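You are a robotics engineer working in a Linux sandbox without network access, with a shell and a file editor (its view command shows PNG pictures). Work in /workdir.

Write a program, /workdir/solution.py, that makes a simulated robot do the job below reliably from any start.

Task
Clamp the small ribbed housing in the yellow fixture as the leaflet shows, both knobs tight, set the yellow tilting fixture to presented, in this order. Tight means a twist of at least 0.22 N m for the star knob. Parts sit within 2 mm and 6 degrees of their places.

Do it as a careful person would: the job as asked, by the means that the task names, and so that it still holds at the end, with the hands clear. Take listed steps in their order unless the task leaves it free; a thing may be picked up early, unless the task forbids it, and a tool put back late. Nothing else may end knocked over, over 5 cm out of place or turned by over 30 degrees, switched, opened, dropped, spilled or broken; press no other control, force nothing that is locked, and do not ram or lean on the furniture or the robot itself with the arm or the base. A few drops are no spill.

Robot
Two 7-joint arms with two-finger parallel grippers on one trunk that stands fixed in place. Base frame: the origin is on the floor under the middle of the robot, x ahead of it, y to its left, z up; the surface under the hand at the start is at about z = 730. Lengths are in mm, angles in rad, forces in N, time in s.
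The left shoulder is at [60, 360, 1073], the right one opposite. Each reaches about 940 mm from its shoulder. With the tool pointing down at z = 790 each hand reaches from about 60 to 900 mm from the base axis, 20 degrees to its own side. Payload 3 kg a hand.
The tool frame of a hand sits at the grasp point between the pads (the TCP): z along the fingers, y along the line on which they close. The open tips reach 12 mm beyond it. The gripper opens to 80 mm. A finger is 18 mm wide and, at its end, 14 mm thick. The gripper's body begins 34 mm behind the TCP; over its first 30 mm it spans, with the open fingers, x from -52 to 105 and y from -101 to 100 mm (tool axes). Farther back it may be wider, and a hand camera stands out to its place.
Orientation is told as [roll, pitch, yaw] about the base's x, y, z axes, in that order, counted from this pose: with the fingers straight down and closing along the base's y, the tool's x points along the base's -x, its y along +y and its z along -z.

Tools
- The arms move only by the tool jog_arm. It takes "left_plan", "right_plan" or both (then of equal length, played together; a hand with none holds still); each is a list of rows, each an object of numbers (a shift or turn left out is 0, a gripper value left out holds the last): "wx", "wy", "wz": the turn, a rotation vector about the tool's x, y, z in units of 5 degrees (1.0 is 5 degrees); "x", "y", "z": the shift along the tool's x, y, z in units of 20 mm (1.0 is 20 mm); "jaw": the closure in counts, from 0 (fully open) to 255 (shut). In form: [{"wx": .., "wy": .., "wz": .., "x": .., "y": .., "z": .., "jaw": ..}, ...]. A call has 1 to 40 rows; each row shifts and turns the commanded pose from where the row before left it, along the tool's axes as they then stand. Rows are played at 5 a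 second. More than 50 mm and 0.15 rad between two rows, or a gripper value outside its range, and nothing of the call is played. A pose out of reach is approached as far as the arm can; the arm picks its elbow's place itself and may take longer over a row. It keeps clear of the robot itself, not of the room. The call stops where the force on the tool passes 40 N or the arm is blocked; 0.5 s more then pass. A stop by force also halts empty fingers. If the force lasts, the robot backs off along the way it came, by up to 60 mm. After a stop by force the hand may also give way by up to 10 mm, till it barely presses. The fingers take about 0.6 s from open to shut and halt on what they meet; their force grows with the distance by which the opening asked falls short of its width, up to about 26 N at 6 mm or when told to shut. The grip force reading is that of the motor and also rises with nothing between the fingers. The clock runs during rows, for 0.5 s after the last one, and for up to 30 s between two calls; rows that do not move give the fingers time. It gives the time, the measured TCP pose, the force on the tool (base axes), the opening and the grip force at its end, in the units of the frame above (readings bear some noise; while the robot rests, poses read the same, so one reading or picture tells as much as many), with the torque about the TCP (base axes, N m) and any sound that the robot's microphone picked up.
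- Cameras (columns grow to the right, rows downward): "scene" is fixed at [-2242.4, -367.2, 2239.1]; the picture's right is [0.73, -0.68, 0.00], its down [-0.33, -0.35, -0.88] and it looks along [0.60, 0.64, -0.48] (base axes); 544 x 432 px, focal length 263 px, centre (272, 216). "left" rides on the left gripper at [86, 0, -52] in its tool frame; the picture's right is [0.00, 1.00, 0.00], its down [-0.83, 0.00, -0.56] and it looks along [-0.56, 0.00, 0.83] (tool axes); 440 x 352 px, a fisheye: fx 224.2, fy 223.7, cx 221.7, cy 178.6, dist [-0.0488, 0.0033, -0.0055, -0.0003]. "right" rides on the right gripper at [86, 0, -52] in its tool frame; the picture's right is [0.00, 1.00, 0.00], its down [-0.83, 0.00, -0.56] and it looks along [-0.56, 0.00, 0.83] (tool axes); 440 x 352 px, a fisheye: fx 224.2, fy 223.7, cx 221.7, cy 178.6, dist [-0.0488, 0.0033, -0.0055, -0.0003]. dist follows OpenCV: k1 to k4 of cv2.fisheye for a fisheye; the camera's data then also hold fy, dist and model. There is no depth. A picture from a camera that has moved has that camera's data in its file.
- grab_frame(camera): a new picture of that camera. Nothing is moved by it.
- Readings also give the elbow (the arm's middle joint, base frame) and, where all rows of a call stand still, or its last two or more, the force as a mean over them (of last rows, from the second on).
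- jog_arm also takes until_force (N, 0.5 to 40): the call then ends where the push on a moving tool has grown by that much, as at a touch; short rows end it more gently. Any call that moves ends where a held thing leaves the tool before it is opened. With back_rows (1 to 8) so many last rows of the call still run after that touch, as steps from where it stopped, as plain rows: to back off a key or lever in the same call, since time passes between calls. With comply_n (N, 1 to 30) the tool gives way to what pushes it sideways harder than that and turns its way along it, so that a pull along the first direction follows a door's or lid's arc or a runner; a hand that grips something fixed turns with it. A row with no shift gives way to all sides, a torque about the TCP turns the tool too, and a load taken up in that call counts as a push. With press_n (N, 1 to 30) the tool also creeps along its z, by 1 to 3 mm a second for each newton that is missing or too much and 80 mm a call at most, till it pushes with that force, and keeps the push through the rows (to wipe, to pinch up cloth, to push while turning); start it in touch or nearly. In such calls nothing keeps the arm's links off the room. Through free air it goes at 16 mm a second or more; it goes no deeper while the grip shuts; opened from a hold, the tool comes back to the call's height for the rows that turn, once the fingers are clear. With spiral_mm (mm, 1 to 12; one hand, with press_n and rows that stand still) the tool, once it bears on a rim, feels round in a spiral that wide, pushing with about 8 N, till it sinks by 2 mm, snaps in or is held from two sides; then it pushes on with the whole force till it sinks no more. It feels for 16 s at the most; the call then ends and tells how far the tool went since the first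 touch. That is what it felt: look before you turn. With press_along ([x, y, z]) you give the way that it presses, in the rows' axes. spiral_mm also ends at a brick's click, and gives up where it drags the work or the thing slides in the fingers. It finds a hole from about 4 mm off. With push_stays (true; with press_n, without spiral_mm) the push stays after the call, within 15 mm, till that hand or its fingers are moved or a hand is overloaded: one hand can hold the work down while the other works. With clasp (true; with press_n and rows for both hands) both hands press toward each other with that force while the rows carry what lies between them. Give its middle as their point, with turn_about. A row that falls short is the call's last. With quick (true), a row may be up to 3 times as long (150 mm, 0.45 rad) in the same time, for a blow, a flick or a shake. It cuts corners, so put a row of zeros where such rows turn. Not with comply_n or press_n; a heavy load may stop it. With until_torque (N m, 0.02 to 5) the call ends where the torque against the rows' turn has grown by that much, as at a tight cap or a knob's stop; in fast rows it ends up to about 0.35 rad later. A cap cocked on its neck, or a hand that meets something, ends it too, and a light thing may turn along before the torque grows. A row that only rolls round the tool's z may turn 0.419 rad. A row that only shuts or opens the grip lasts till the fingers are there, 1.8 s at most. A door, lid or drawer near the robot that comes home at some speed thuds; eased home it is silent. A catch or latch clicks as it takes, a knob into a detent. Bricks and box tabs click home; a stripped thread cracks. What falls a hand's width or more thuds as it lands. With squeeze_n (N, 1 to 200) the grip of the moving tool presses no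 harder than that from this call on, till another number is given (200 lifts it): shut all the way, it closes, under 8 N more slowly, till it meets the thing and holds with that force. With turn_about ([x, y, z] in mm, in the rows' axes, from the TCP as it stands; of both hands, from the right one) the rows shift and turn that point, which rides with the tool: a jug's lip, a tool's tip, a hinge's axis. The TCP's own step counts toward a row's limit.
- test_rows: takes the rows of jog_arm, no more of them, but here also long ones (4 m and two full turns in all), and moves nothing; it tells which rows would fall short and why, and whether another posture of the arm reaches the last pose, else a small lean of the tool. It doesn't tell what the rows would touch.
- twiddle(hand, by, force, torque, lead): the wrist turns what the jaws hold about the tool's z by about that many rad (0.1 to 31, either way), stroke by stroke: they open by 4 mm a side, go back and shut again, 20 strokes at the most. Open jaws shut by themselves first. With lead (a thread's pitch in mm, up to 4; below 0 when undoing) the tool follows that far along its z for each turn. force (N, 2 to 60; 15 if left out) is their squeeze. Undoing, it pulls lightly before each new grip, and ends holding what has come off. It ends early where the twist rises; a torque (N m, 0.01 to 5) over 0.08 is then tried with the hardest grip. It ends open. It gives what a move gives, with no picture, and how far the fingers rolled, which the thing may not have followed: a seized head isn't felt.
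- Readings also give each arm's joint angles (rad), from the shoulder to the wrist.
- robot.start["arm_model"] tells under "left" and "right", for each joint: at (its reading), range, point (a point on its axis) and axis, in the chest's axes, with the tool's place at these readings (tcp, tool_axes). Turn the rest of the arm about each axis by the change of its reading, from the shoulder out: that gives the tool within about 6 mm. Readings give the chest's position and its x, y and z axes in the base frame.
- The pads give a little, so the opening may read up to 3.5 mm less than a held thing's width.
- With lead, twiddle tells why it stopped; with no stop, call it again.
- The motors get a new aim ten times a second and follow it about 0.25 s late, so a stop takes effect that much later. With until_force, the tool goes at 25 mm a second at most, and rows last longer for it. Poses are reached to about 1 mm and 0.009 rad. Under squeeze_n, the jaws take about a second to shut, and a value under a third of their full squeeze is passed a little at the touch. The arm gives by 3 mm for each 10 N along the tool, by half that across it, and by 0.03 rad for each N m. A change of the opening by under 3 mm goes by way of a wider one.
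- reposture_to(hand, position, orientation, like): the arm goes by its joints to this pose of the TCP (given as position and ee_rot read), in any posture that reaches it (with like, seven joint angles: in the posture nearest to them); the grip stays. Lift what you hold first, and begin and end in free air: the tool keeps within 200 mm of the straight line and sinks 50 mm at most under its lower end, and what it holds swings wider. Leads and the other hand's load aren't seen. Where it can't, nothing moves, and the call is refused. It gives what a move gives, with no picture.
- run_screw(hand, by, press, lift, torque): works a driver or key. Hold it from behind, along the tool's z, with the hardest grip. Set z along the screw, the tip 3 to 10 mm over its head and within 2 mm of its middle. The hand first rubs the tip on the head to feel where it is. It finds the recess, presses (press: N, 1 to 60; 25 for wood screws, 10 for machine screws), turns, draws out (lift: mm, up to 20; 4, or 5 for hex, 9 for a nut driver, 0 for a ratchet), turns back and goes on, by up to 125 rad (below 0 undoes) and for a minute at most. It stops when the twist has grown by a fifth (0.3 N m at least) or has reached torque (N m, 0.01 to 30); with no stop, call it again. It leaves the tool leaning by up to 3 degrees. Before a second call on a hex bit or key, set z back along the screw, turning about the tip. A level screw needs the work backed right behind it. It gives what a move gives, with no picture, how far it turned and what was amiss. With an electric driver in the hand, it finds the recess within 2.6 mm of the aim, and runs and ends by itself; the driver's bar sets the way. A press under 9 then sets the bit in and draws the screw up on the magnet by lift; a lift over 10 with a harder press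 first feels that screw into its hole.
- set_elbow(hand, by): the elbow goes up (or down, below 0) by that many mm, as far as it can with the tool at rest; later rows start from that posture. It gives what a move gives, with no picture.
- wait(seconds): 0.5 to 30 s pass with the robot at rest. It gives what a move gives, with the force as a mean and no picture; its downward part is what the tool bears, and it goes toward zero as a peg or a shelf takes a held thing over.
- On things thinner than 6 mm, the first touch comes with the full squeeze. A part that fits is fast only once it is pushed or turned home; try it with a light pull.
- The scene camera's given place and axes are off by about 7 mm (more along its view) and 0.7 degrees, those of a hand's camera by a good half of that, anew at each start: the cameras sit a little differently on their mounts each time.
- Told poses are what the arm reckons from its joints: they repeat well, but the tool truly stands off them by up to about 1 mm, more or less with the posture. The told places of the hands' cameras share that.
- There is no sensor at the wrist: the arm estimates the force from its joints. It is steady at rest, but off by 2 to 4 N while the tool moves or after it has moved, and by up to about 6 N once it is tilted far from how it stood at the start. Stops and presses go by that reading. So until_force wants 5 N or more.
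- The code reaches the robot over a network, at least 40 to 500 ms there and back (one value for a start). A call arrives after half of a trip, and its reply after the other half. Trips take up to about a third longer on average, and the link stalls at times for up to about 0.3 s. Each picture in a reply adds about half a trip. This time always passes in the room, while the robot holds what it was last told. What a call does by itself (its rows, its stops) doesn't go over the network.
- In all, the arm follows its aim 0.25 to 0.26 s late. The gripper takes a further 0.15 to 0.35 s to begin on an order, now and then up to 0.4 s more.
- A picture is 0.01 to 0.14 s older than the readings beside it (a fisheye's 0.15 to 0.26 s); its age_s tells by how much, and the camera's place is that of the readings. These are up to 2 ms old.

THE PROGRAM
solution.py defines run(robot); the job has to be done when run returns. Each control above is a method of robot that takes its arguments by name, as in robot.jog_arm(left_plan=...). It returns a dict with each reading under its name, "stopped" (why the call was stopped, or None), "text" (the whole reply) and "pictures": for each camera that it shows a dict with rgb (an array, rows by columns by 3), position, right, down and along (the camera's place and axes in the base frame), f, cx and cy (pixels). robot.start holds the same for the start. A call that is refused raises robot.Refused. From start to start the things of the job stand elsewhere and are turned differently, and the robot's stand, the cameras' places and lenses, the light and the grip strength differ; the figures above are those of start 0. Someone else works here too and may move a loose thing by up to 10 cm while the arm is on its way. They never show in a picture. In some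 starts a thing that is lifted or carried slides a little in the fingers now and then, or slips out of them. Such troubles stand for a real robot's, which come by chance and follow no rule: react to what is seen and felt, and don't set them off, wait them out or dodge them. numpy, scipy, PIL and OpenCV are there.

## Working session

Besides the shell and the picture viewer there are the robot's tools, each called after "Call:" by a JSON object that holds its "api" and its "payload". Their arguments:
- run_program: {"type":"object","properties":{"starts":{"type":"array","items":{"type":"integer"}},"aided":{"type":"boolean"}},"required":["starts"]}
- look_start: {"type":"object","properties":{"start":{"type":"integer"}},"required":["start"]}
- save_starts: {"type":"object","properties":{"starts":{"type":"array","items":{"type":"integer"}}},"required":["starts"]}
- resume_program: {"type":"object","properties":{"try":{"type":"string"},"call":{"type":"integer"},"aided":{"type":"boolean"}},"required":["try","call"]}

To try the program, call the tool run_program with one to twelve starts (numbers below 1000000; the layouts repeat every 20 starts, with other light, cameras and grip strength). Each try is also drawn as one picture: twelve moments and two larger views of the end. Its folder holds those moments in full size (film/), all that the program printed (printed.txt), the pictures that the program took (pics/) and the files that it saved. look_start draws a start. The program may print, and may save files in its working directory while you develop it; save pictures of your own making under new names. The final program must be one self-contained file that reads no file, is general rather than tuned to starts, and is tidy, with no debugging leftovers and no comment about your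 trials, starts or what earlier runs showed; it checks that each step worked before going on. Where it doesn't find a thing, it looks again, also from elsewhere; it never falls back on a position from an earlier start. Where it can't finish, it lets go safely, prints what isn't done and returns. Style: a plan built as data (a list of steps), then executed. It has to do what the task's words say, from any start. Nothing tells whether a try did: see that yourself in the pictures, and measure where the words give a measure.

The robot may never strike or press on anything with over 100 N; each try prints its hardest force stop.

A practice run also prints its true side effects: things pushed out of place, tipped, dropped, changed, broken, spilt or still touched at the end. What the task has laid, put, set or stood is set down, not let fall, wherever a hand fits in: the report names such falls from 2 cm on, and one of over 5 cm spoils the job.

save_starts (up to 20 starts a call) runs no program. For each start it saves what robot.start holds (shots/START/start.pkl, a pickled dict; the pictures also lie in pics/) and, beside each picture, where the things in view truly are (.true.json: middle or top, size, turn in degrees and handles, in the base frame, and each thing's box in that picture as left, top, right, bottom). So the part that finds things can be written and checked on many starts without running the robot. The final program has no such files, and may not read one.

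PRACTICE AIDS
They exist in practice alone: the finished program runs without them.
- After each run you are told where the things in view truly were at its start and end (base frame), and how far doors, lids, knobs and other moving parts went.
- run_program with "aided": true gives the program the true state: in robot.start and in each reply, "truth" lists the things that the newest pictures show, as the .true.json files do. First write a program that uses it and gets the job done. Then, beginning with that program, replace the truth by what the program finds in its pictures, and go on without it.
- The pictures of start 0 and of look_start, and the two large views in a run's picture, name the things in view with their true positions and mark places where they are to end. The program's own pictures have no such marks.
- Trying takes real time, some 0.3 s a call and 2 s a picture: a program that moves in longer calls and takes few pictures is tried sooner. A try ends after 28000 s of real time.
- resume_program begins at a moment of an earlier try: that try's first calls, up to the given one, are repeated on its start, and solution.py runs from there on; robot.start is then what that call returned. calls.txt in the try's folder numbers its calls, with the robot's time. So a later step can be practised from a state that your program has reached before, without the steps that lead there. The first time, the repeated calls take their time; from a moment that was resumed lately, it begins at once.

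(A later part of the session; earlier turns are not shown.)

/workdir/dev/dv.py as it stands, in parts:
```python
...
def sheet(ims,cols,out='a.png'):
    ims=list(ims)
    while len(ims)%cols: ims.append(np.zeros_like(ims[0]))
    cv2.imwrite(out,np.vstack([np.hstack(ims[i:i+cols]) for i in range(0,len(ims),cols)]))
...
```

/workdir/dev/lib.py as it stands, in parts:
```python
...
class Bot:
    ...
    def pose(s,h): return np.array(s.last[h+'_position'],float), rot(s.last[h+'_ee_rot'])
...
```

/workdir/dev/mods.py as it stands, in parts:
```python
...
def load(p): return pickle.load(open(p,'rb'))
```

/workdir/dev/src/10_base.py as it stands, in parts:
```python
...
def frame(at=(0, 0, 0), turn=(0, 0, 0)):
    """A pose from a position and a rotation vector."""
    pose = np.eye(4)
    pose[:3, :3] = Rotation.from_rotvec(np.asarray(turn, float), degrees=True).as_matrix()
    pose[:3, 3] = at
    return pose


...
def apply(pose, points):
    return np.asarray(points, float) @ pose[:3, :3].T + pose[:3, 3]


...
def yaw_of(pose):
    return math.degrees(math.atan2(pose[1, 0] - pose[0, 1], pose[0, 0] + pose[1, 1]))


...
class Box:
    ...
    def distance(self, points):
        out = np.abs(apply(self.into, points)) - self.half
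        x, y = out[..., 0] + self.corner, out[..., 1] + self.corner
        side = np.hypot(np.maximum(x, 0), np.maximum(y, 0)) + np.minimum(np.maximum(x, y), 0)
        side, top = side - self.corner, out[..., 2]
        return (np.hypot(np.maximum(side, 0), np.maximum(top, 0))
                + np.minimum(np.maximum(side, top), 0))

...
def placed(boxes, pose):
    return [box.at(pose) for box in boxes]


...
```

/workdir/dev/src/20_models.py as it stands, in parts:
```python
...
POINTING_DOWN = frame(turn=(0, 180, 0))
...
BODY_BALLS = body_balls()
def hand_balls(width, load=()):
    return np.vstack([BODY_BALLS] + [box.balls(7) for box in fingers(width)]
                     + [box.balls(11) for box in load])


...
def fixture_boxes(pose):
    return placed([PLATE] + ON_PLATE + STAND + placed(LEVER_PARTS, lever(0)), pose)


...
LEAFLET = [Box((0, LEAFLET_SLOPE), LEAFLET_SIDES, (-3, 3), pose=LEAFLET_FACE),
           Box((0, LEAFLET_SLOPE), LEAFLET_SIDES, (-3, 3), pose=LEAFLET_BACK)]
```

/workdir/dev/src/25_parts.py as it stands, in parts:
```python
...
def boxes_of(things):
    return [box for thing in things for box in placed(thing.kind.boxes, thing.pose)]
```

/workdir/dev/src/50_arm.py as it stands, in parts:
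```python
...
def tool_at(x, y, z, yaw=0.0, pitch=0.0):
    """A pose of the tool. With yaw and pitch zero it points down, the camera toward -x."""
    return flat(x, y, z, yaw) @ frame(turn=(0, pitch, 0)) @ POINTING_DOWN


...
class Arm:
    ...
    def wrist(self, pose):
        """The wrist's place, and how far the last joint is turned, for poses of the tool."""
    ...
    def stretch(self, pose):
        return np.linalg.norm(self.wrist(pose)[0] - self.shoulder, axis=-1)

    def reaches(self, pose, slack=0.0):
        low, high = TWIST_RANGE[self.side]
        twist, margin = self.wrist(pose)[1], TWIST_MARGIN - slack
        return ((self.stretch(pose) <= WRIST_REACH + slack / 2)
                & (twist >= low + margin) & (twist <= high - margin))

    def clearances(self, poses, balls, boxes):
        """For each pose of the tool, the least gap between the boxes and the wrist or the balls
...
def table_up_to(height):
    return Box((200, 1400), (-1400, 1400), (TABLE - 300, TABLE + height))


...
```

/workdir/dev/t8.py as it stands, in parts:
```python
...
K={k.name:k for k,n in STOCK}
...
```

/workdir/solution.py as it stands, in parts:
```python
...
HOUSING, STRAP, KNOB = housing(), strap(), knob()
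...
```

```bash
cd /workdir/dev; cat src/50_arm.py src/60_grasp.py; cat hooks.py c1.py mods.py
```

```text
# ---------------------------------------------------------------- the arms

SHOULDERS = {"left": (60.0, 360.0, 1073.0), "right": (60.0, -360.0, 1073.0)}
TWIST_RANGE = {"left": (-209.0, 119.0), "right": (-119.0, 209.0)}
WRIST_REACH, FLANGE_DEPTH, WRIST_OFFSET, WRIST_RADIUS = 711.0, 207.0, 88.0, 65.0
TWIST_MARGIN = 14.0


def tool_at(x, y, z, yaw=0.0, pitch=0.0):
    """A pose of the tool. With yaw and pitch zero it points down, the camera toward -x."""
    return flat(x, y, z, yaw) @ frame(turn=(0, pitch, 0)) @ POINTING_DOWN


def row_between(a, b):
    step = inverse(a) @ b
    values = np.r_[step[:3, 3] / 20, turn_of(step) / 5]
    return dict(zip(("x", "y", "z", "wx", "wy", "wz"), map(float, values)))


def jaw_row(width):
    return {"jaw": int(np.clip(round(255 * (1 - width / FULLY_OPEN)), 0, 255))}


class Arm:
    """One arm: its reach, its pose as far as it is known, and its calls to the robot."""

    def __init__(self, robot, side):
        self.robot, self.side = robot, side
        self.shoulder = np.array(SHOULDERS[side])
        self.mount = np.eye(4)
        self.bias = np.zeros(3)
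        self.reading = dict(robot.start)
        self.pose = self.measured()

    def read(self, name):
        return np.array(self.reading[f"{self.side}_{name}"], float)

    @property
    def width(self):
        return float(self.read("gripper_width"))

    def measured(self):
        turn = Rotation.from_euler("xyz", self.read("ee_rot")).as_rotvec(degrees=True)
        return frame(self.read("position") + self.bias, turn) @ POINTING_DOWN

    def wrist(self, pose):
        """The wrist's place, and how far the last joint is turned, for poses of the tool."""
        x, y, z, tip = np.moveaxis(np.asarray(pose)[..., :3, :], -1, 0)
        flange = tip - FLANGE_DEPTH * z
        a, b = (np.sum((self.shoulder - flange) * axis, axis=-1) for axis in (x, y))
        inward = unit(a[..., None] * x + b[..., None] * y)
        middle = np.mean(TWIST_RANGE[self.side])
        return flange + WRIST_OFFSET * inward, middle + wrapped(np.degrees(np.arctan2(b, a)) - middle)

    def stretch(self, pose):
        return np.linalg.norm(self.wrist(pose)[0] - self.shoulder, axis=-1)

    def reaches(self, pose, slack=0.0):
        low, high = TWIST_RANGE[self.side]
        twist, margin = self.wrist(pose)[1], TWIST_MARGIN - slack
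        return ((self.stretch(pose) <= WRIST_REACH + slack / 2)
                & (twist >= low + margin) & (twist <= high - margin))

    def clearances(self, poses, balls, boxes):
        """For each pose of the tool, the least gap between the boxes and the wrist or the balls
        that the tool carries."""
        poses = np.asarray(poses)
        centres = balls[:, :3] @ poses[:, :3, :3].transpose(0, 2, 1) + poses[:, None, :3, 3]
        centres = np.concatenate([centres, self.wrist(poses)[0][:, None]], axis=1)
        radii = np.r_[balls[:, 3], WRIST_RADIUS]
        least = np.full(len(poses), 40.0)
        for box in boxes:
            near = np.linalg.norm(centres - box.middle[:3, 3], axis=-1) < (
                np.linalg.norm(box.half) + radii + least[:, None])
            gaps = np.full(near.shape, np.inf)
            gaps[near] = box.distance(centres[near])
            least = np.minimum(least, (gaps - radii).min(axis=1))
        return least

    def drawn_in(self, pose):
        """The pose, moved level toward the shoulder as far as the arm's length asks."""
        for _ in range(200):
            if self.stretch(pose) <= WRIST_REACH - 2:
                break
            toward = (self.shoulder - self.wrist(pose)[0]) * [1, 1, 0]
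            pose = shifted(pose, 3 * unit(toward))
        return pose

    def coordinates(self, pose):
        """Position, swing away from upright, and the yaw that the last joint's range allows."""
        axis = pose[:3, 2]
        swing = unit(np.cross(axis, UP)) * math.degrees(math.acos(np.clip(-axis[2], -1, 1)))
        yaw = yaw_of(frame(turn=-swing) @ pose @ POINTING_DOWN)
        wrist, twist = self.wrist(pose)
        about = math.degrees(math.atan2(*(wrist - self.shoulder)[1::-1])) + twist
        return np.r_[pose[:3, 3], swing, about + wrapped(yaw - about)]

    def path(self, poses, step=40.0, turn=7.0):
        """Poses from the first of these through the others, in small steps."""
        path = [poses[0]]
        for a, b in itertools.pairwise(map(self.coordinates, poses)):
            angle = np.linalg.norm((b - a)[3:6]) + abs((b - a)[6])
            count = math.ceil(max(np.linalg.norm((b - a)[:3]) / step, angle / turn) - 1e-6)
            for c in np.linspace(a, b, count + 1)[1:]:
                path.append(frame(c[:3], c[3:6]) @ tool_at(0, 0, 0, c[6]))
        return path

    def call(self, control, **arguments):
        try:
            reply = getattr(self.robot, control)(**arguments)
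        except self.robot.Refused as refusal:
            raise Trouble(f"the {self.side} arm refused a call: {refusal}") from refusal
        self.reading.update(reply)
        return reply

    def play(self, rows, **options):
        """Play rows. Returns why they were stopped, or None."""
        for first in range(0, len(rows), 40):
            plan = {f"{self.side}_plan": rows[first:first + 40]}
            stopped = self.call("jog_arm", **plan, **options)["stopped"]
            if stopped:
                self.pose = self.measured()
                return stopped
        return None

    def glide(self, *poses, step=40.0, turn=7.0, **options):
        """Go straight through these poses. Returns why the move was stopped, or None."""
        path = self.path([self.pose, *poses], step, turn)
        stopped = self.play([row_between(a, b) for a, b in itertools.pairwise(path)] + [{}], **options)
        if not stopped:
            distance, angle = apart(self.measured(), path[-1])
            if distance > 8 or angle > 3:
                self.pose = self.measured()
                raise Trouble(f"the {self.side} arm fell {distance:.0f} mm short of its pose")
            self.pose = path[-1]
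        return stopped

    def go(self, *poses, **options):
        """Like glide, where nothing should be in the way."""
        stopped = self.glide(*poses, **options)
        if stopped:
            raise Trouble(f"the {self.side} arm was stopped: {stopped}")

    def could_follow(self, poses):
        """Ask the robot whether the arm can go from here through these poses."""
        path = self.path([self.pose, *poses], 250.0, 45.0)
        rows = [row_between(a, b) for a, b in itertools.pairwise(path)][:40] or [{}]
        try:
            reply = self.robot.test_rows(**{f"{self.side}_plan": rows})
        except self.robot.Refused:
            return False
        return "short" not in reply["text"]

    def set_jaws(self, width):
        self.play([jaw_row(width), {}, {}])
        return self.width

    def look(self):
        """A new picture; the camera's place also tells the tool's pose best."""
        picture = self.call("grab_frame", camera=self.side)["pictures"][self.side]
        view = View(picture, self, self.width)
        self.pose = view.tool
        self.bias = self.pose[:3, 3] - self.read("position")
        return view


def table_up_to(height):
    return Box((200, 1400), (-1400, 1400), (TABLE - 300, TABLE + height))


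def route(arm, start, goal, balls, boxes, margin=12.0):
    """Poses that lead from start to goal: up, across as low as is clear, and down. Or None."""
    ends = np.minimum(arm.clearances([start, goal], balls, boxes) - 1.5, 4.0)
    across = boxes + [table_up_to(LOOSE_HEIGHT)]

    def lifted(pose, z):
        return arm.drawn_in(raised(pose, z - pose[2, 3])) if z > pose[2, 3] else pose

    def clear(poses, things, gap):
        path = arm.path(poses, 15.0, 6.0)
        return (arm.clearances(path, balls, things).min() >= gap
                and arm.reaches(path, slack=10.0)[1:-1].all())

    for z in np.arange(min(start[2, 3], goal[2, 3]), TABLE + 440, 20.0):
        first, last = lifted(start, z), lifted(goal, z)
        if arm.clearances([first, last], balls, across).min() < margin:
            continue
        a, b = arm.coordinates(first), arm.coordinates(last)
        middle = (a + b) / 2
        halfway = arm.drawn_in(frame(middle[:3], middle[3:6]) @ tool_at(0, 0, 0, middle[6]))
        if (clear([first, halfway, last], across, margin) and clear([start, first], boxes, ends[0])
                and clear([last, goal], boxes, ends[1])):
            return [first, halfway, last, goal]
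    return None


# ---------------------------------------------------------------- choosing grasps

# `held` is the part's pose in the tool's frame; `opening` is the jaws' width on the way in.
Grasp = namedtuple("Grasp", "cost arm thing grip held opening")
# A carry ends on the part's seat or, if not `seated`, on the table.
Carry = namedtuple("Carry", "cost grasp destination seated")
PAD_MIDDLE = frame((0, 0, 5))
TILTS = (0, 5, -5, 10, -10, 15, -15, 20, -20, 25, -25, 30, -30, 37, -37, 45, -45)
LEAST_GAP, EASY_GAP = 2.5, 9.0
DETOUR_COST = 6.0


def approach_costs(arm, poses, opening, boxes, own=()):
    """How tight the upright way down to each pose is: zero if roomy, infinite if not possible.

    Only the fingers may come near the table and the boxes in `own`.
    """
    poses = np.asarray(poses)
    gap = np.where(arm.reaches(poses) & arm.reaches(raised(poses, 60)), EASY_GAP, -1.0)
    checks = [(0, BODY_BALLS, [table_up_to(3), *own])]
    checks += [(height, hand_balls(opening), boxes) for height in (0, 20, 40, 65)]
    for height, balls, things in checks:
        possible = gap >= LEAST_GAP
        gap[possible] = np.minimum(gap[possible],
                                   arm.clearances(raised(poses[possible], height), balls, things))
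    strain = np.maximum(arm.stretch(poses) - WRIST_REACH + 20, 0) / 15
    return np.where(gap >= LEAST_GAP, 0.15 * (EASY_GAP - gap) ** 2 + strain, np.inf)


def hold(kind, grip, tilt):
    """A part's pose in the tool's frame; the tool is tilted about the line on which it closes."""
    slant = math.radians(abs(tilt))
    height = max(kind.grip_height, 2 + 7 * math.cos(slant) + 9 * math.sin(slant))
    return PAD_MIDDLE @ inverse(tool_at(grip.x, 0, height, grip.yaw, tilt))


def grasps(arms, thing, boxes, square=True):
    """The ways to take a thing from the table, the easiest first."""
    found = []
    for grip in (grip for grip in thing.kind.grips if grip.square == square):
        holds = [hold(thing.kind, grip, tilt) for tilt in TILTS]
        openings = np.minimum(grip.width + np.array([24, 13]), FULLY_OPEN)
        for arm in arms:
            costs = np.array([approach_costs(arm, thing.pose @ inverse(holds), opening, boxes,
                                             boxes_of([thing])) for opening in openings])
            costs += np.abs(TILTS) / 10 + np.array([[0], [0.7]])
            found += [Grasp(cost.min(), arm, thing, grip, held, openings[cost.argmin()])
                      for cost, held in zip(costs.T, holds) if cost.min() < np.inf]
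    return sorted(found, key=lambda grasp: grasp.cost)


def release_width(width):
    return min(width + 16, FULLY_OPEN)


def carries(options, destinations, boxes, seated, count):
    """The easiest few ways to bring a thing to one of the destinations with one of the grasps."""
    found = []
    for grasp in options:
        if len(found) >= count and grasp.cost >= found[count - 1].cost:
            break
        poses = np.asarray(destinations) @ inverse(grasp.held)
        costs = (approach_costs(grasp.arm, poses, release_width(grasp.grip.width), boxes)
                 + np.abs(grasp.arm.wrist(poses)[1]) / 400)
        if costs.min() < np.inf:
            found.append(Carry(grasp.cost + costs.min(), grasp, destinations[costs.argmin()], seated))
            found.sort(key=lambda carry: carry.cost)
    return found[:count]


def free_spots(arms, fixture, boxes):
    """Roomy places on the table before and beside the fixture, the nearest to both arms first."""
    spots = apply(fixture, Chart((-280, 41), (-320, 321), 40.0).points(0).reshape(-1, 3))
    room = np.min([box.distance(spots + 10 * UP) for box in boxes], axis=0)
    spots = spots[(room > 85) & (spots[:, 0] > 370)]
    return sorted(spots, key=lambda spot: max(np.linalg.norm(spot - arm.shoulder) for arm in arms))


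def ways_to_seat(arms, thing, seat, fixture, boxes):
    """Ways to bring a thing to its seat, the easiest first: straight, or to a place on the table
    from which it can be taken anew."""
    seats = [fixture @ flat(*seat.place, turn) for turn in seat.turns]
    options = grasps(arms, thing, boxes)
    found = carries(options, seats, boxes, True, 3)
    if not found or found[0].cost > DETOUR_COST:
        options += [grasp._replace(cost=grasp.cost + 1) for grasp in grasps(arms, thing, boxes, False)]
        options.sort(key=lambda grasp: grasp.cost)
        for spot in free_spots(arms, fixture, boxes)[:4] if options else ():
            stops = [flat(*spot, yaw) for yaw in range(0, thing.kind.period, thing.kind.period // 6)]
            stops = [stop for stop in stops
                     if any(carry.cost < DETOUR_COST for carry in carries(
                         grasps(arms, Thing(thing.kind, stop), boxes), seats, boxes, True, 1))]
            stops = [stop @ flat(0, 0, 0, yaw) for stop in stops
                     for yaw in range(0, 360, thing.kind.period)]
            detours = carries(options, stops, boxes, False, 3) if stops else []
            found += [carry._replace(cost=carry.cost + DETOUR_COST) for carry in detours]
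            if detours:
                break
    return sorted(found, key=lambda carry: carry.cost)


import pickle
_n = [0]
_look = Arm.look
TAG = ['v', None]
def _save(self):
    view = _look(self)
    rep = self.reading
    pic = dict(rep['pictures'][self.side], side=self.side, width=self.width, truth=rep.get('truth'), tag=TAG[0], note=TAG[1], mount=self.mount, t=rep['t'])
    pickle.dump(pic, open(f'p{_n[0]:03d}.pkl', 'wb')); view.name = _n[0]; _n[0] += 1
    return view
Arm.look = _save
def run(robot):
    arms = {s: Arm(robot, s) for s in ('left', 'right')}
    views = [View(robot.start['pictures'][s], a, a.width) for s, a in arms.items()]
    F = spot_fixture(views)
    boxes = fixture_boxes(F) + placed(LEAFLET, F @ flat(128, 60, 0))
    balls = hand_balls(80)
    park = {'left': tool_at(420, 440, 1100), 'right': tool_at(420, -440, 1100)}
    def to(arm, goal):
        r = route(arm, arm.pose, goal, balls, boxes)
        if r is None or not arm.could_follow(r): print('no route', arm.side, goal[:3, 3], r is None); return False
        arm.go(*r); return True
    to(arms['right'], park['right'])
    for s, sign in (('left', 1), ('right', -1)):
        arm = arms[s]
        TAG[0] = 'survey'
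        for y in (290, 50):
            if to(arm, arm.drawn_in(F @ tool_at(0, sign * y, 320, 0, 25))): arm.look()
        TAG[0] = 'cal'
        for x, z, yaw in ((-10, 165, 0), (0, 215, sign * 55), (0, 215, -sign * 90), (0, 290, -sign * 180)):
            if to(arm, arm.drawn_in(F @ tool_at(x, 0, z, yaw))): arm.look()
        to(arm, park[s])
import glob,pickle,sys,types,os
HERE=os.path.dirname(os.path.abspath(__file__))
def source(): return ''.join(open(f).read() for f in sorted(glob.glob(HERE+'/src/*.py')))
def inject(g):
    for f in sorted(glob.glob(HERE+'/src/*.py')): exec(compile(open(f).read(),f,'exec'),g)
def load(p): return pickle.load(open(p,'rb'))
```

```bash
cd /workdir/dev; cat dv.py t8.py t9.py layouts.py; ls ../runs; python - <<'E'
import pickle,numpy as np
L=pickle.load(open('layouts.pkl','rb'))
print(type(L)); 
k=list(L)[0] if isinstance(L,dict) else 0
print(L[k])
E
```

```text
from mods import *
inject(globals())
import time,json
np.set_printoptions(precision=2,suppress=True,linewidth=160)
def area(o): return 0.5*np.sum(o[:,0]*np.roll(o[:,1],-1)-o[:,1]*np.roll(o[:,0],-1))
def show(v,gain=110): return np.clip(v.rgb[...,::-1]*gain,0,255).astype(np.uint8)
def dots(im,uv,col=(0,0,255),r=6):
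    for u in uv: cv2.circle(im,tuple(np.round(np.asarray(u)*8).astype(int)),r,col,-1,cv2.LINE_AA,3)
    return im
def draw(v,items,sc=2,gain=110):
    im=cv2.resize(show(v,gain),None,fx=sc,fy=sc,interpolation=cv2.INTER_CUBIC)
    for k,(e,T) in enumerate(items): dots(im,(v.project(apply(T,e.points))+.5)*sc-.5,[(0,0,255),(0,255,0),(255,128,0)][k%3])
    return im
def crop(v,T,e,size=300,gain=110,more=()):
    uv=v.project(apply(T,e.points)); c=(uv.min(0)+uv.max(0))/2; r=max(np.ptp(uv,axis=0).max()*0.65,20); sc=size/2/r
    M=np.array([[sc,0,size/2-sc*c[0]],[0,sc,size/2-sc*c[1]]])
    im=cv2.warpAffine(show(v,gain),M,(size,size),flags=cv2.INTER_CUBIC)
    for e2,T2 in more: dots(im,v.project(apply(T2,e2.points))@M[:,:2].T+M[:,2],(0,255,0),5)
    return dots(im,uv@M[:,:2].T+M[:,2],r=5)
def ortho(v,T,z,xr,yr,res):
    ch=Chart(xr,yr,res); im=v.colours(v.project(apply(T,ch.points(z))))
    return im.transpose(1,0,2)
def label(im,s): cv2.putText(im,s,(3,13),0,0.42,(0,255,255),1); return im
def sheet(ims,cols,out='a.png'):
    ims=list(ims)
    while len(ims)%cols: ims.append(np.zeros_like(ims[0]))
    cv2.imwrite(out,np.vstack([np.hstack(ims[i:i+cols]) for i in range(0,len(ims),cols)]))
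KINDS={'small ribbed housing':HOUSING,'clamp strap':STRAP,'star knob':KNOB}
def true_pose(t): return flat(t['centre'][0],t['centre'][1],t['foot_top_z'][0],t['yaw'])
def run_pics(d):
    return [load(f) for f in sorted(glob.glob(d+'/p[0-9]*.pkl'))]
def all_truth(pics):
    seen={}
    for p in pics:
        for t in p['truth'] or []: seen[(t['name'],tuple(t['centre']))]=t
    return list(seen.values())
def true_fixture(pics):
    t=[t for t in all_truth(pics) if 'pivot' in t][0]; return flat(*t['pivot'][:2],730)
def calibrated(d):
    pics=run_pics(d); arms={s:types.SimpleNamespace(mount=np.eye(4),side=s) for s in ('left','right')}
    views=[View(p,arms[p['side']],p['width']) for p in pics]
    for k,(v,p) in enumerate(zip(views,pics)): v.pic=p; v.name=k
    F=true_fixture(pics)
    for s,a in arms.items():
        a.mount,F,sup=fit_cameras([v for v in views if v.arm is a and v.pic['tag'] in ('survey','cal')][:5],F@flat(4,-3,0,1))
    return pics,views,F
from layouts import *
import sys
arms=[Arm(fake_robot(),s) for s in ('left','right')]
K={k.name:k for k,n in STOCK}
def desc(c):
    g=c.grasp; T=g.thing.pose@inverse(g.held)
    return f"{g.arm.side[0]}{180-lean_of(T):.0f}{'' if c.seated else 'S'}{'' if g.grip.square else 'x'}:{c.cost:.1f}"
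if __name__=='__main__':
  for s,(F,L,T) in enumerate(load('layouts.pkl')):
    loose=[Thing(K[n],p) for n,p in T]; fitted=[]; out=[]; t0=time.time()
    for seat in (ON_PINS,strap_seat(1),strap_seat(-1),knob_seat(1),knob_seat(-1)):
        ways=[]
        for t in loose:
            if t.kind is seat.kind:
                B=fixture_boxes(F)+[b for l in L for b in placed(LEAFLET,l)]+boxes_of(fitted+[u for u in loose if u is not t])
                ways+=ways_to_seat(arms,t,seat,F,B)[:1]
        if not ways: out.append('NONE'); fitted.append(Thing(seat.kind,F@flat(*seat.place,-90))); continue
        w=min(ways,key=lambda c:c.cost); out.append(desc(w)); loose=[u for u in loose if u is not w.grasp.thing]; fitted.append(Thing(seat.kind,F@flat(*seat.place,-90)))
    print(s,out,round(time.time()-t0,1))
from t8 import *
rng=np.random.default_rng(0); LY=load('layouts.pkl')
for s,xy in ((5,(821,54)),(7,(785,134)),(12,(853,31)),(16,(845,10)),(16,(837,-74)),(15,(830,-131)),(14,(831,115))):
    F,L,T=LY[s]; loose=[Thing(K[n],p) for n,p in T]; t=min(loose,key=lambda t:np.linalg.norm(t.pose[:2,3]-xy))
    print(s,t.kind.name,t.pose[:2,3]-F[:2,3],round(yaw_of(t.pose)))
    N=30000; yaw=rng.uniform(-180,180,N); tilt=rng.uniform(-60,60,N); sh=rng.uniform(-1,1,N)*(14 if t.kind is STRAP else 5)
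    P=np.array([t.pose@inverse(frame((a,0,0))@hold(t.kind,Grip(0,y,0,0),ti)) for y,ti,a in zip(yaw,tilt,sh)])
    for fitted in ([],[Thing(HOUSING,F@flat(0,0,60,-90))]):
        B=fixture_boxes(F)+[b for l in L for b in placed(LEAFLET,l)]+boxes_of(fitted+[u for u in loose if u is not t and u.kind is not HOUSING])
        out=[]
        for a in arms:
            ok=np.flatnonzero(a.reaches(P))
            if not len(ok): continue
            g=np.minimum(a.clearances(P[ok],hand_balls(70 if t.kind is STRAP else 48),B),a.clearances(P[ok],BODY_BALLS,[table_up_to(3)])); i=ok[g.argmax()]
            out.append(f'{a.side[0]} gap {g.max():.1f} n>2.5:{(g>2.5).sum()} toolyaw {yaw_of(P[i]@POINTING_DOWN):.0f} tilt {tilt[i]:.0f} sh {sh[i]:.0f} str {a.stretch(P[i]):.0f}')
        print('    ',len(fitted),' | '.join(out))
from dv import *
def fake_robot(): return types.SimpleNamespace(start=load('../shots/0/start.pkl'))
def layout(s):
    tr={}
    for c in ('left','right','scene'):
        for x in json.load(open(f'../shots/{s}/pics/000_{c}.true.json'))['things']: tr[(x['name'],tuple(x['centre']))]=x
    F=flat(*[x for x in tr.values() if 'pivot' in x][0]['pivot'][:2],730)
    st=load(f'../shots/{s}/start.pkl'); arm=types.SimpleNamespace(mount=np.eye(4))
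    views=[View(st['pictures'][h],arm,80) for h in ('left','right')]
    L=spot_leaflets(views,F)
    return F,L,[Thing(KINDS[x['name']],true_pose(x)) for x in tr.values() if x['name'] in KINDS]
if __name__=='__main__':
    out=[]
    for s in range(20):
        F,L,T=layout(s); out.append((F,L,[(t.kind.name,t.pose) for t in T])); print(s,[(np.round(l[:2,3]-F[:2,3]).tolist(),round(yaw_of(l))) for l in L],end=' | ')
    pickle.dump(out,open('layouts.pkl','wb'))
002_start1
003_start0
004_start6
005_start6
006_start6
007_start6
008_start6
008_start8
009_start17
009_start6
009_start8
010_start17
011_start17
012_start17
013_start17
014_start0
014_start16
015_start0
015_start16
016_start21
016_start22
016_start23
016_start24
016_start25
016_start26
016_start27
016_start28
016_start29
<class 'list'>
(array([[  1.,   0.,   0., 578.],
       [  0.,   1.,   0.,  82.],
       [  0.,   0.,   1., 730.],
       [  0.,   0.,   0.,   1.]]), [array([[ 9.99270249e-01, -3.81964546e-02,  0.00000000e+00,
         7.73956735e+02],
       [ 3.81964546e-02,  9.99270249e-01,  0.00000000e+00,
         1.09019466e+02],
       [ 0.00000000e+00,  0.00000000e+00,  1.00000000e+00,
         7.30000000e+02],
       [ 0.00000000e+00,  0.00000000e+00,  0.00000000e+00,
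         1.00000000e+00]]), array([[ 9.99964440e-01, -8.43321149e-03,  0.00000000e+00,
         7.73725895e+02],
       [ 8.43321149e-03,  9.99964440e-01,  0.00000000e+00,
        -5.17219573e+02],
       [ 0.00000000e+00,  0.00000000e+00,  1.00000000e+00,
         7.30000000e+02],
       [ 0.00000000e+00,  0.00000000e+00,  0.00000000e+00,
         1.00000000e+00]])], [('housing', array([[-1.04528463e-01,  9.94521895e-01,  0.00000000e+00,
         7.15000000e+02],
       [-9.94521895e-01, -1.04528463e-01, -0.00000000e+00,
         1.02000000e+02],
       [-0.00000000e+00,  0.00000000e+00,  1.00000000e+00,
         7.30000000e+02],
       [ 0.00000000e+00,  0.00000000e+00,  0.00000000e+00,
         1.00000000e+00]])), ('strap', array([[ 3.48994967e-02, -9.99390827e-01,  0.00000000e+00,
         5.79000000e+02],
       [ 9.99390827e-01,  3.48994967e-02,  0.00000000e+00,
         3.56000000e+02],
       [ 0.00000000e+00,  0.00000000e+00,  1.00000000e+00,
         7.30000000e+02],
       [ 0.00000000e+00,  0.00000000e+00,  0.00000000e+00,
         1.00000000e+00]])), ('strap', array([[ 9.81627183e-01, -1.90808995e-01,  0.00000000e+00,
         7.08000000e+02],
       [ 1.90808995e-01,  9.81627183e-01,  0.00000000e+00,
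         3.35000000e+02],
       [ 0.00000000e+00,  0.00000000e+00,  1.00000000e+00,
         7.30000000e+02],
       [ 0.00000000e+00,  0.00000000e+00,  0.00000000e+00,
         1.00000000e+00]])), ('knob', array([[-3.48994967e-02, -9.99390827e-01,  0.00000000e+00,
         6.45000000e+02],
       [ 9.99390827e-01, -3.48994967e-02,  0.00000000e+00,
        -1.30000000e+02],
       [ 0.00000000e+00,  0.00000000e+00,  1.00000000e+00,
         7.30000000e+02],
       [ 0.00000000e+00,  0.00000000e+00,  0.00000000e+00,
         1.00000000e+00]])), ('knob', array([[ 3.42020143e-01,  9.39692621e-01,  0.00000000e+00,
         7.21000000e+02],
       [-9.39692621e-01,  3.42020143e-01, -0.00000000e+00,
        -4.00000000e+00],
       [-0.00000000e+00,  0.00000000e+00,  1.00000000e+00,
         7.30000000e+02],
       [ 0.00000000e+00,  0.00000000e+00,  0.00000000e+00,
         1.00000000e+00]]))])
```

View /workdir/start0/pics/000_left.png

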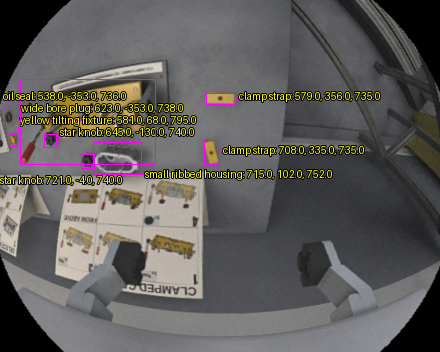

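```bash
cd /workdir/dev; cat > t10.py <<'E'
from t8 import *
LY=load('layouts.pkl')
for s,(F,L,T) in enumerate(LY):
    l=min(L,key=lambda l:abs(l[1,3]-F[1,3]))
    print(s,'F',F[:2,3],'leaf',np.round(l[:2,3]-F[:2,3]),round(yaw_of(l)),[(n[0],*np.round(p[:2,3]-F[:2,3]).astype(int).tolist(),round(yaw_of(p))) for n,p in T])
E
python t10.py; ls ../shots/16/pics ../shots/12/pics
```

```text
0 F [578.  82.] leaf [196.  27.] 2 [('h', 137, 20, -96), ('s', 1, 274, 88), ('s', 130, 253, 11), ('k', 67, -212, 92), ('k', 143, -86, -70)]
1 F [578.  32.] leaf [205. 103.] 5 [('h', -156, 10, 54), ('s', -133, 258, -160), ('s', 129, 72, 54), ('k', 20, -338, -58), ('k', 74, -235, -55)]
2 F [628. -18.] leaf [207.  17.] 0 [('h', 96, 261, 110), ('s', -156, 145, -126), ('s', 123, 13, 46), ('k', -129, -44, -30), ('k', -31, -274, -109)]
3 F [578.  82.] leaf [128.  16.] 13 [('h', 210, 332, -151), ('s', -160, 130, -6), ('s', -74, 349, 119), ('k', -119, -155, 7), ('k', -3, -299, 76)]
4 F [628. -18.] leaf [127.  50.] -6 [('h', -220, 153, 145), ('s', -36, 297, 168), ('s', 24, 234, 104), ('k', -10, -246, 173), ('k', -153, -104, 143)]
5 F [678. -18.] leaf [197. -24.] -3 [('h', -147, 247, -135), ('s', -30, 280, 115), ('s', 143, 72, 36), ('k', -145, -105, 164), ('k', 64, -231, 132)]
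6 F [628.  32.] leaf [191.  35.] 2 [('h', -152, 272, 157), ('s', 129, 115, -95), ('s', 40, 253, 61), ('k', 5, -223, 128), ('k', -183, -125, 47)]
7 F [628.  82.] leaf [197.  68.] 0 [('h', -23, 309, -53), ('s', 110, 286, 125), ('s', 157, 52, 90), ('k', 132, -184, -10), ('k', -249, -34, 46)]
8 F [628. -18.] leaf [211.  39.] 0 [('h', -203, 160, -97), ('s', 127, 30, -5), ('s', 203, 330, -164), ('k', 9, -279, -20), ('k', -113, -198, 116)]
9 F [628.  82.] leaf [194. 124.] -2 [('h', 107, 321, 69), ('s', 114, 83, -57), ('s', -120, 204, 152), ('k', 31, -214, -21), ('k', -134, -99, 52)]
10 F [628. 232.] leaf [203.  30.] -1 [('h', 52, 262, 38), ('s', 137, 87, 70), ('s', -146, 37, -67), ('k', 91, -185, 149), ('k', -111, -200, 33)]
11 F [678.  82.] leaf [129. -29.] 7 [('h', -42, 285, -75), ('s', 128, 352, 27), ('s', -206, 95, 53), ('k', -178, -12, -34), ('k', -142, -218, -39)]
12 F [728.  82.] leaf [213.  46.] -1 [('h', -166, 25, -150), ('s', 92, 212, -157), ('s', 125, -51, 58), ('k', -71, -357, 104), ('k', 67, -237, 71)]
13 F [578.  82.] leaf [131.  87.] 9 [('h', -7, 274, 25), ('s', -127, 283, 43), ('s', -228, 45, 78), ('k', -176, -230, 103), ('k', 114, -176, -15)]
14 F [678.  82.] leaf [204.  33.] 0 [('h', 125, 132, 99), ('s', 10, 290, -129), ('s', 153, 33, -167), ('k', -83, -260, 141), ('k', -209, 41, -40)]
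15 F [678. -18.] leaf [210.  36.] 0 [('h', -116, 218, 67), ('s', -181, 35, 16), ('s', 57, 330, -118), ('k', 152, -113, -82), ('k', 142, 75, -51)]
16 F [728. -68.] leaf [193.  85.] -4 [('h', -226, 216, 162), ('s', 51, 366, 142), ('s', 117, 78, -105), ('k', 109, -6, -80), ('k', -5, -241, 169)]
17 F [578.  82.] leaf [193.   1.] 4 [('h', -187, 205, -63), ('s', 32, 318, 144), ('s', 114, 153, -81), ('k', 1, -218, 149), ('k', 139, -70, 114)]
18 F [628.  32.] leaf [193.  62.] 0 [('h', -215, 133, 7), ('s', 104, 192, 75), ('s', -7, 245, 47), ('k', 114, 15, -44), ('k', -34, -270, -50)]
19 F [628. -18.] leaf [197.  32.] -3 [('h', 111, -6, -64), ('s', -222, 213, -72), ('s', -157, -19, 169), ('k', -159, -230, -145), ('k', -192, -158, -151)]
../shots/12/pics:
000_left.json
000_left.png
000_left.true.json
000_right.json
000_right.png
000_right.true.json
000_scene.json
000_scene.png
000_scene.true.json

../shots/16/pics:
000_left.json
000_left.png
000_left.true.json
000_right.json
000_right.png
000_right.true.json
000_scene.json
000_scene.png
000_scene.true.json
```

```bash
cd /workdir/dev; python - <<'E'
from dv import *
ims=[]
for s in (12,16):
    for c in ('left','right'):
        st=load(f'../shots/{s}/start.pkl')
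        ims.append(cv2.resize(st['pictures'][c]['rgb'][...,::-1],None,fx=1.7,fy=1.7,interpolation=cv2.INTER_CUBIC))
sheet(ims,2)
E
```

```text
(no output)
```

View /workdir/dev/a.png

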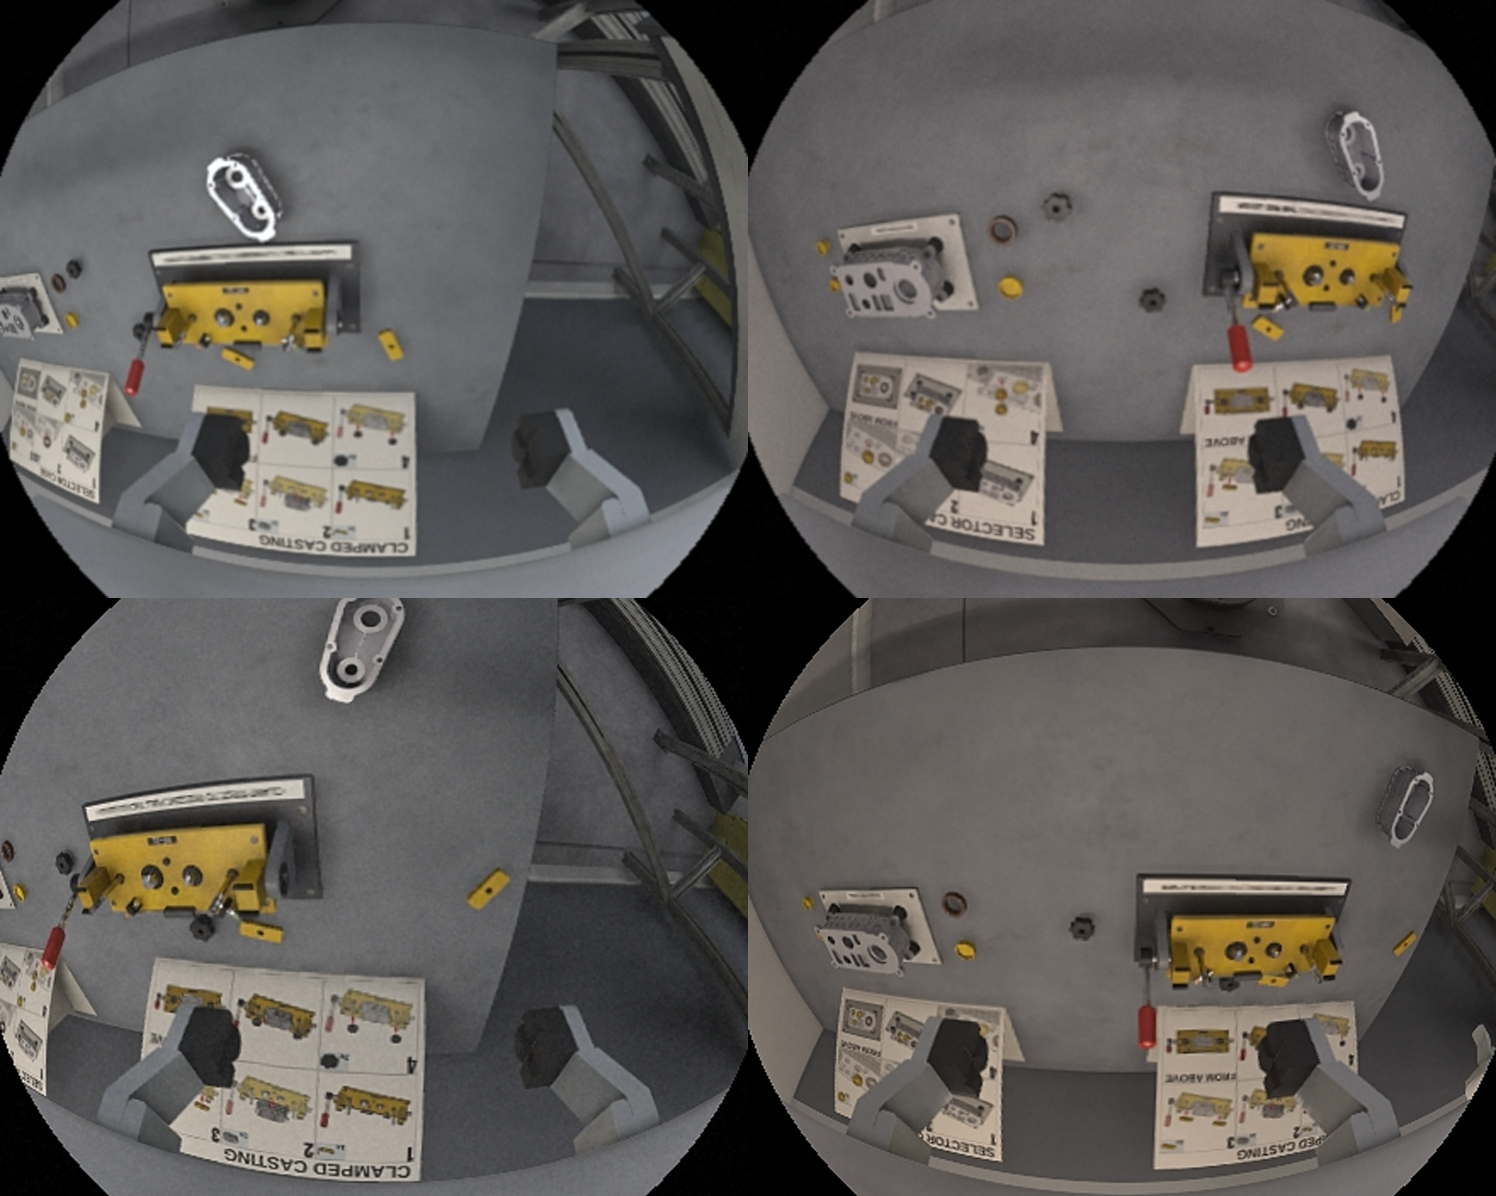

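```bash
cd /workdir/dev; cat > t9.py <<'E'
from t8 import *
rng=np.random.default_rng(0); LY=load('layouts.pkl')
def poses(t,v):
    out=[]
    for yaw,tilt,roll,sh,dz in v:
        R=tool_at(0,0,0,yaw,tilt)@frame(turn=(roll,0,0))
        w=(22 if t.kind is STRAP else 34)+12
        tips=np.array([(x,s*y,12) for x in (-9,9) for s in (1,-1) for y in (w/2,w/2+14)])
        P=R@frame((0,0,-5)); low=apply(P,tips)[:,2].min()
        z=max(t.kind.grip_height,1.0-low)+dz
        yw=yaw
        out.append(t.pose@frame((sh,0,z))@P if t.kind is STRAP else t.pose@frame((0,0,z))@P@frame((sh,0,0)))
    return np.array(out)
for s,xy in ((12,(853,31)),(16,(845,10)),(16,(837,-74)),(5,(821,54))):
    F,L,T=LY[s]; loose=[Thing(K[n],p) for n,p in T]; t=min(loose,key=lambda t:np.linalg.norm(t.pose[:2,3]-xy))
    print(s,t.kind.name,t.pose[:2,3]-F[:2,3],round(yaw_of(t.pose)))
    B=fixture_boxes(F)+[b for l in L for b in placed(LEAFLET,l)]+boxes_of([u for u in loose if u is not t and u.kind is not HOUSING])
    balls=hand_balls(50 if t.kind is STRAP else 46)
    for rollmax in (0,12):
      for a in arms:
        lim=np.array([360,50,rollmax+1e-3,20 if t.kind is STRAP else 6,1e-3])
        def score(v):
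            P=poses(t,v); g=np.minimum(a.clearances(P,balls,B),a.clearances(P,BODY_BALLS,[table_up_to(1)]))
            return g-np.maximum(a.stretch(P)-716,0)*3-100*~a.reaches(P,14)*(a.stretch(P)<716)
        v=rng.uniform(-1,1,(2500,5))*lim; sc=score(v)
        for it in range(10):
            e=v[np.argsort(-sc)[:30]]; v=np.clip(np.vstack([e,np.repeat(e,15,0)+rng.normal(size=(450,5))*[10,5,4,5,0]*0.75**it]),-lim,lim); sc=score(v)
        b=v[sc.argmax()]; P=poses(t,[b])[0]; c=apply(P,balls[:,:3]); D=np.array([x.distance(c)-balls[:,3] for x in B])
        lims=[(i,np.round(balls[D[i].argmin()]).astype(int).tolist(),round(D[i].min(),1)) for i in np.argsort(D.min(1))[:3]]
        print('   ',rollmax,a.side[0],f'gap {sc.max():.1f} toolyaw {yaw_of(P@POINTING_DOWN):.0f}',b[1:4],f'str {a.stretch(P):.0f} tw {a.wrist(P)[1]:.0f}',*[f'{i}:{p}:{d}' for i,p,d in lims])
print([(i,b.extents) for i,b in enumerate(B[:16])])
E
python t9.py
```

```text
12 strap [125. -51.] 58
    0 l gap 4.6 toolyaw 172 [25.35 -0.   20.  ] str 716 tw -162 3:[-36, 0, -61, 16]:4.6 9:[-16, 64, -84, 16]:4.6 7:[-42, 42, -130, 29]:5.6
    0 r gap -13.1 toolyaw -158 [ 28.87   0.   -16.59] str 716 tw 175 9:[-16, -22, -76, 16]:-13.1 3:[-1, -86, -50, 16]:-13.0 16:[-42, 42, -130, 29]:-11.2
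    12 l gap 7.2 toolyaw -174 [22.17 -9.6  20.  ] str 716 tw -151 3:[-36, 0, -61, 16]:7.2 6:[-16, -86, -84, 16]:7.7 0:[-36, 0, -61, 16]:9.5
    12 r gap -11.4 toolyaw -160 [ 30.2    4.04 -13.11] str 716 tw 174 9:[-16, -22, -76, 16]:-11.3 17:[0, 0, -215, 52]:-11.2 16:[-42, 42, -130, 29]:-11.1
16 strap [117.  78.] -105
    0 l gap -4.1 toolyaw 173 [ 22.93   0.   -20.  ] str 716 tw -160 0:[-36, 0, -61, 16]:-4.1 4:[-42, 42, -130, 29]:-4.1 3:[-16, 86, -76, 16]:-3.2
    0 r gap -10.5 toolyaw -158 [24.9  -0.    7.83] str 716 tw 177 6:[-36, 0, -61, 16]:-10.5 13:[-16, -86, -84, 16]:-9.8 0:[-36, 0, -61, 16]:-8.9
    12 l gap 2.8 toolyaw 175 [ 18.72 -11.98 -20.  ] str 716 tw -167 5:[-42, 42, -130, 29]:2.8 0:[-36, 0, -59, 16]:2.8 4:[-42, 42, -130, 29]:5.3
    12 r gap -2.5 toolyaw -156 [23.38 12.   11.4 ] str 716 tw 187 0:[-36, 0, -59, 16]:-2.4 6:[-16, -43, -76, 16]:-2.4 3:[-36, 0, -61, 16]:-2.4
16 knob [109.  -6.] -80
    0 l gap -20.2 toolyaw 157 [48.56  0.   -6.  ] str 716 tw -164 0:[1, 64, -50, 16]:-19.7 3:[0, 0, -76, 16]:-19.6 6:[-16, -43, -84, 16]:-19.4
    0 r gap -1.8 toolyaw -158 [12.25  0.    6.  ] str 716 tw 182 6:[-1, -86, -50, 16]:-1.8 3:[-36, 0, -61, 16]:-1.8 0:[-1, -86, -50, 16]:8.1
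    12 l gap -18.0 toolyaw 159 [43.54 -3.48 -6.  ] str 716 tw -168 6:[-16, -43, -84, 16]:-17.2 0:[-1, 64, -50, 16]:-17.2 9:[1, 86, -50, 16]:-17.1
    12 r gap 4.5 toolyaw -159 [12.93 12.    5.92] str 716 tw 188 6:[-1, -86, -50, 16]:4.5 3:[-36, 0, -59, 16]:4.5 9:[-36, 0, -61, 16]:8.6
5 strap [143.  72.] 36
    0 l gap 12.4 toolyaw -153 [ 13.05  -0.   -12.43] str 710 tw -126 18:[91, 0, -53, 16]:12.4 6:[-16, -43, -76, 16]:12.4 0:[-16, -86, -76, 16]:16.2
    0 r gap 10.5 toolyaw -165 [27.65 -0.   -0.17] str 716 tw 161 3:[-42, 42, -130, 29]:10.5 6:[-16, -43, -84, 16]:10.5 0:[-36, 0, -61, 16]:14.4
    12 l gap 15.4 toolyaw -162 [ 20.18  12.   -10.48] str 715 tw -129 6:[-16, -64, -76, 16]:15.4 18:[91, 0, -53, 16]:15.5 3:[-36, 0, -61, 16]:16.6
    12 r gap 13.8 toolyaw -162 [ 17.56  10.01 -15.63] str 716 tw 174 6:[-36, 0, -61, 16]:14.0 3:[-36, 0, -61, 16]:14.1 18:[91, 0, -53, 16]:15.4
[(0, ((-52, 52), (-120, 120), (46, 56.0))), (1, ((-5.5, 5.5), (24.5, 35.5), (60.0, 75.0))), (2, ((-8.5, 8.5), (-35.5, -18.5), (60.0, 75.0))), (3, ((41, 55), (-23, 23), (56.0, 72))), (4, ((-4.5, 4.5), (75.5, 84.5), (56.0, 128.0))), (5, ((-18, 18), (98, 120.5), (56.0, 112))), (6, ((26, 56), (52, 86), (56.0, 78))), (7, ((-4.5, 4.5), (-84.5, -75.5), (56.0, 128.0))), (8, ((-18, 18), (-98, -120.5), (56.0, 112))), (9, ((26, 56), (-52, -86), (56.0, 78))), (10, ((-89, 65), (-166, 166), (0, 10))), (11, ((-16, 16), (-166, -133), (52, 84))), (12, ((-46, 46), (122, 135), (9, 45))), (13, ((-28, 28), (122, 135), (45, 91))), (14, ((-46, 46), (-122, -135), (9, 45))), (15, ((-28, 28), (-122, -135), (45, 91)))]
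```

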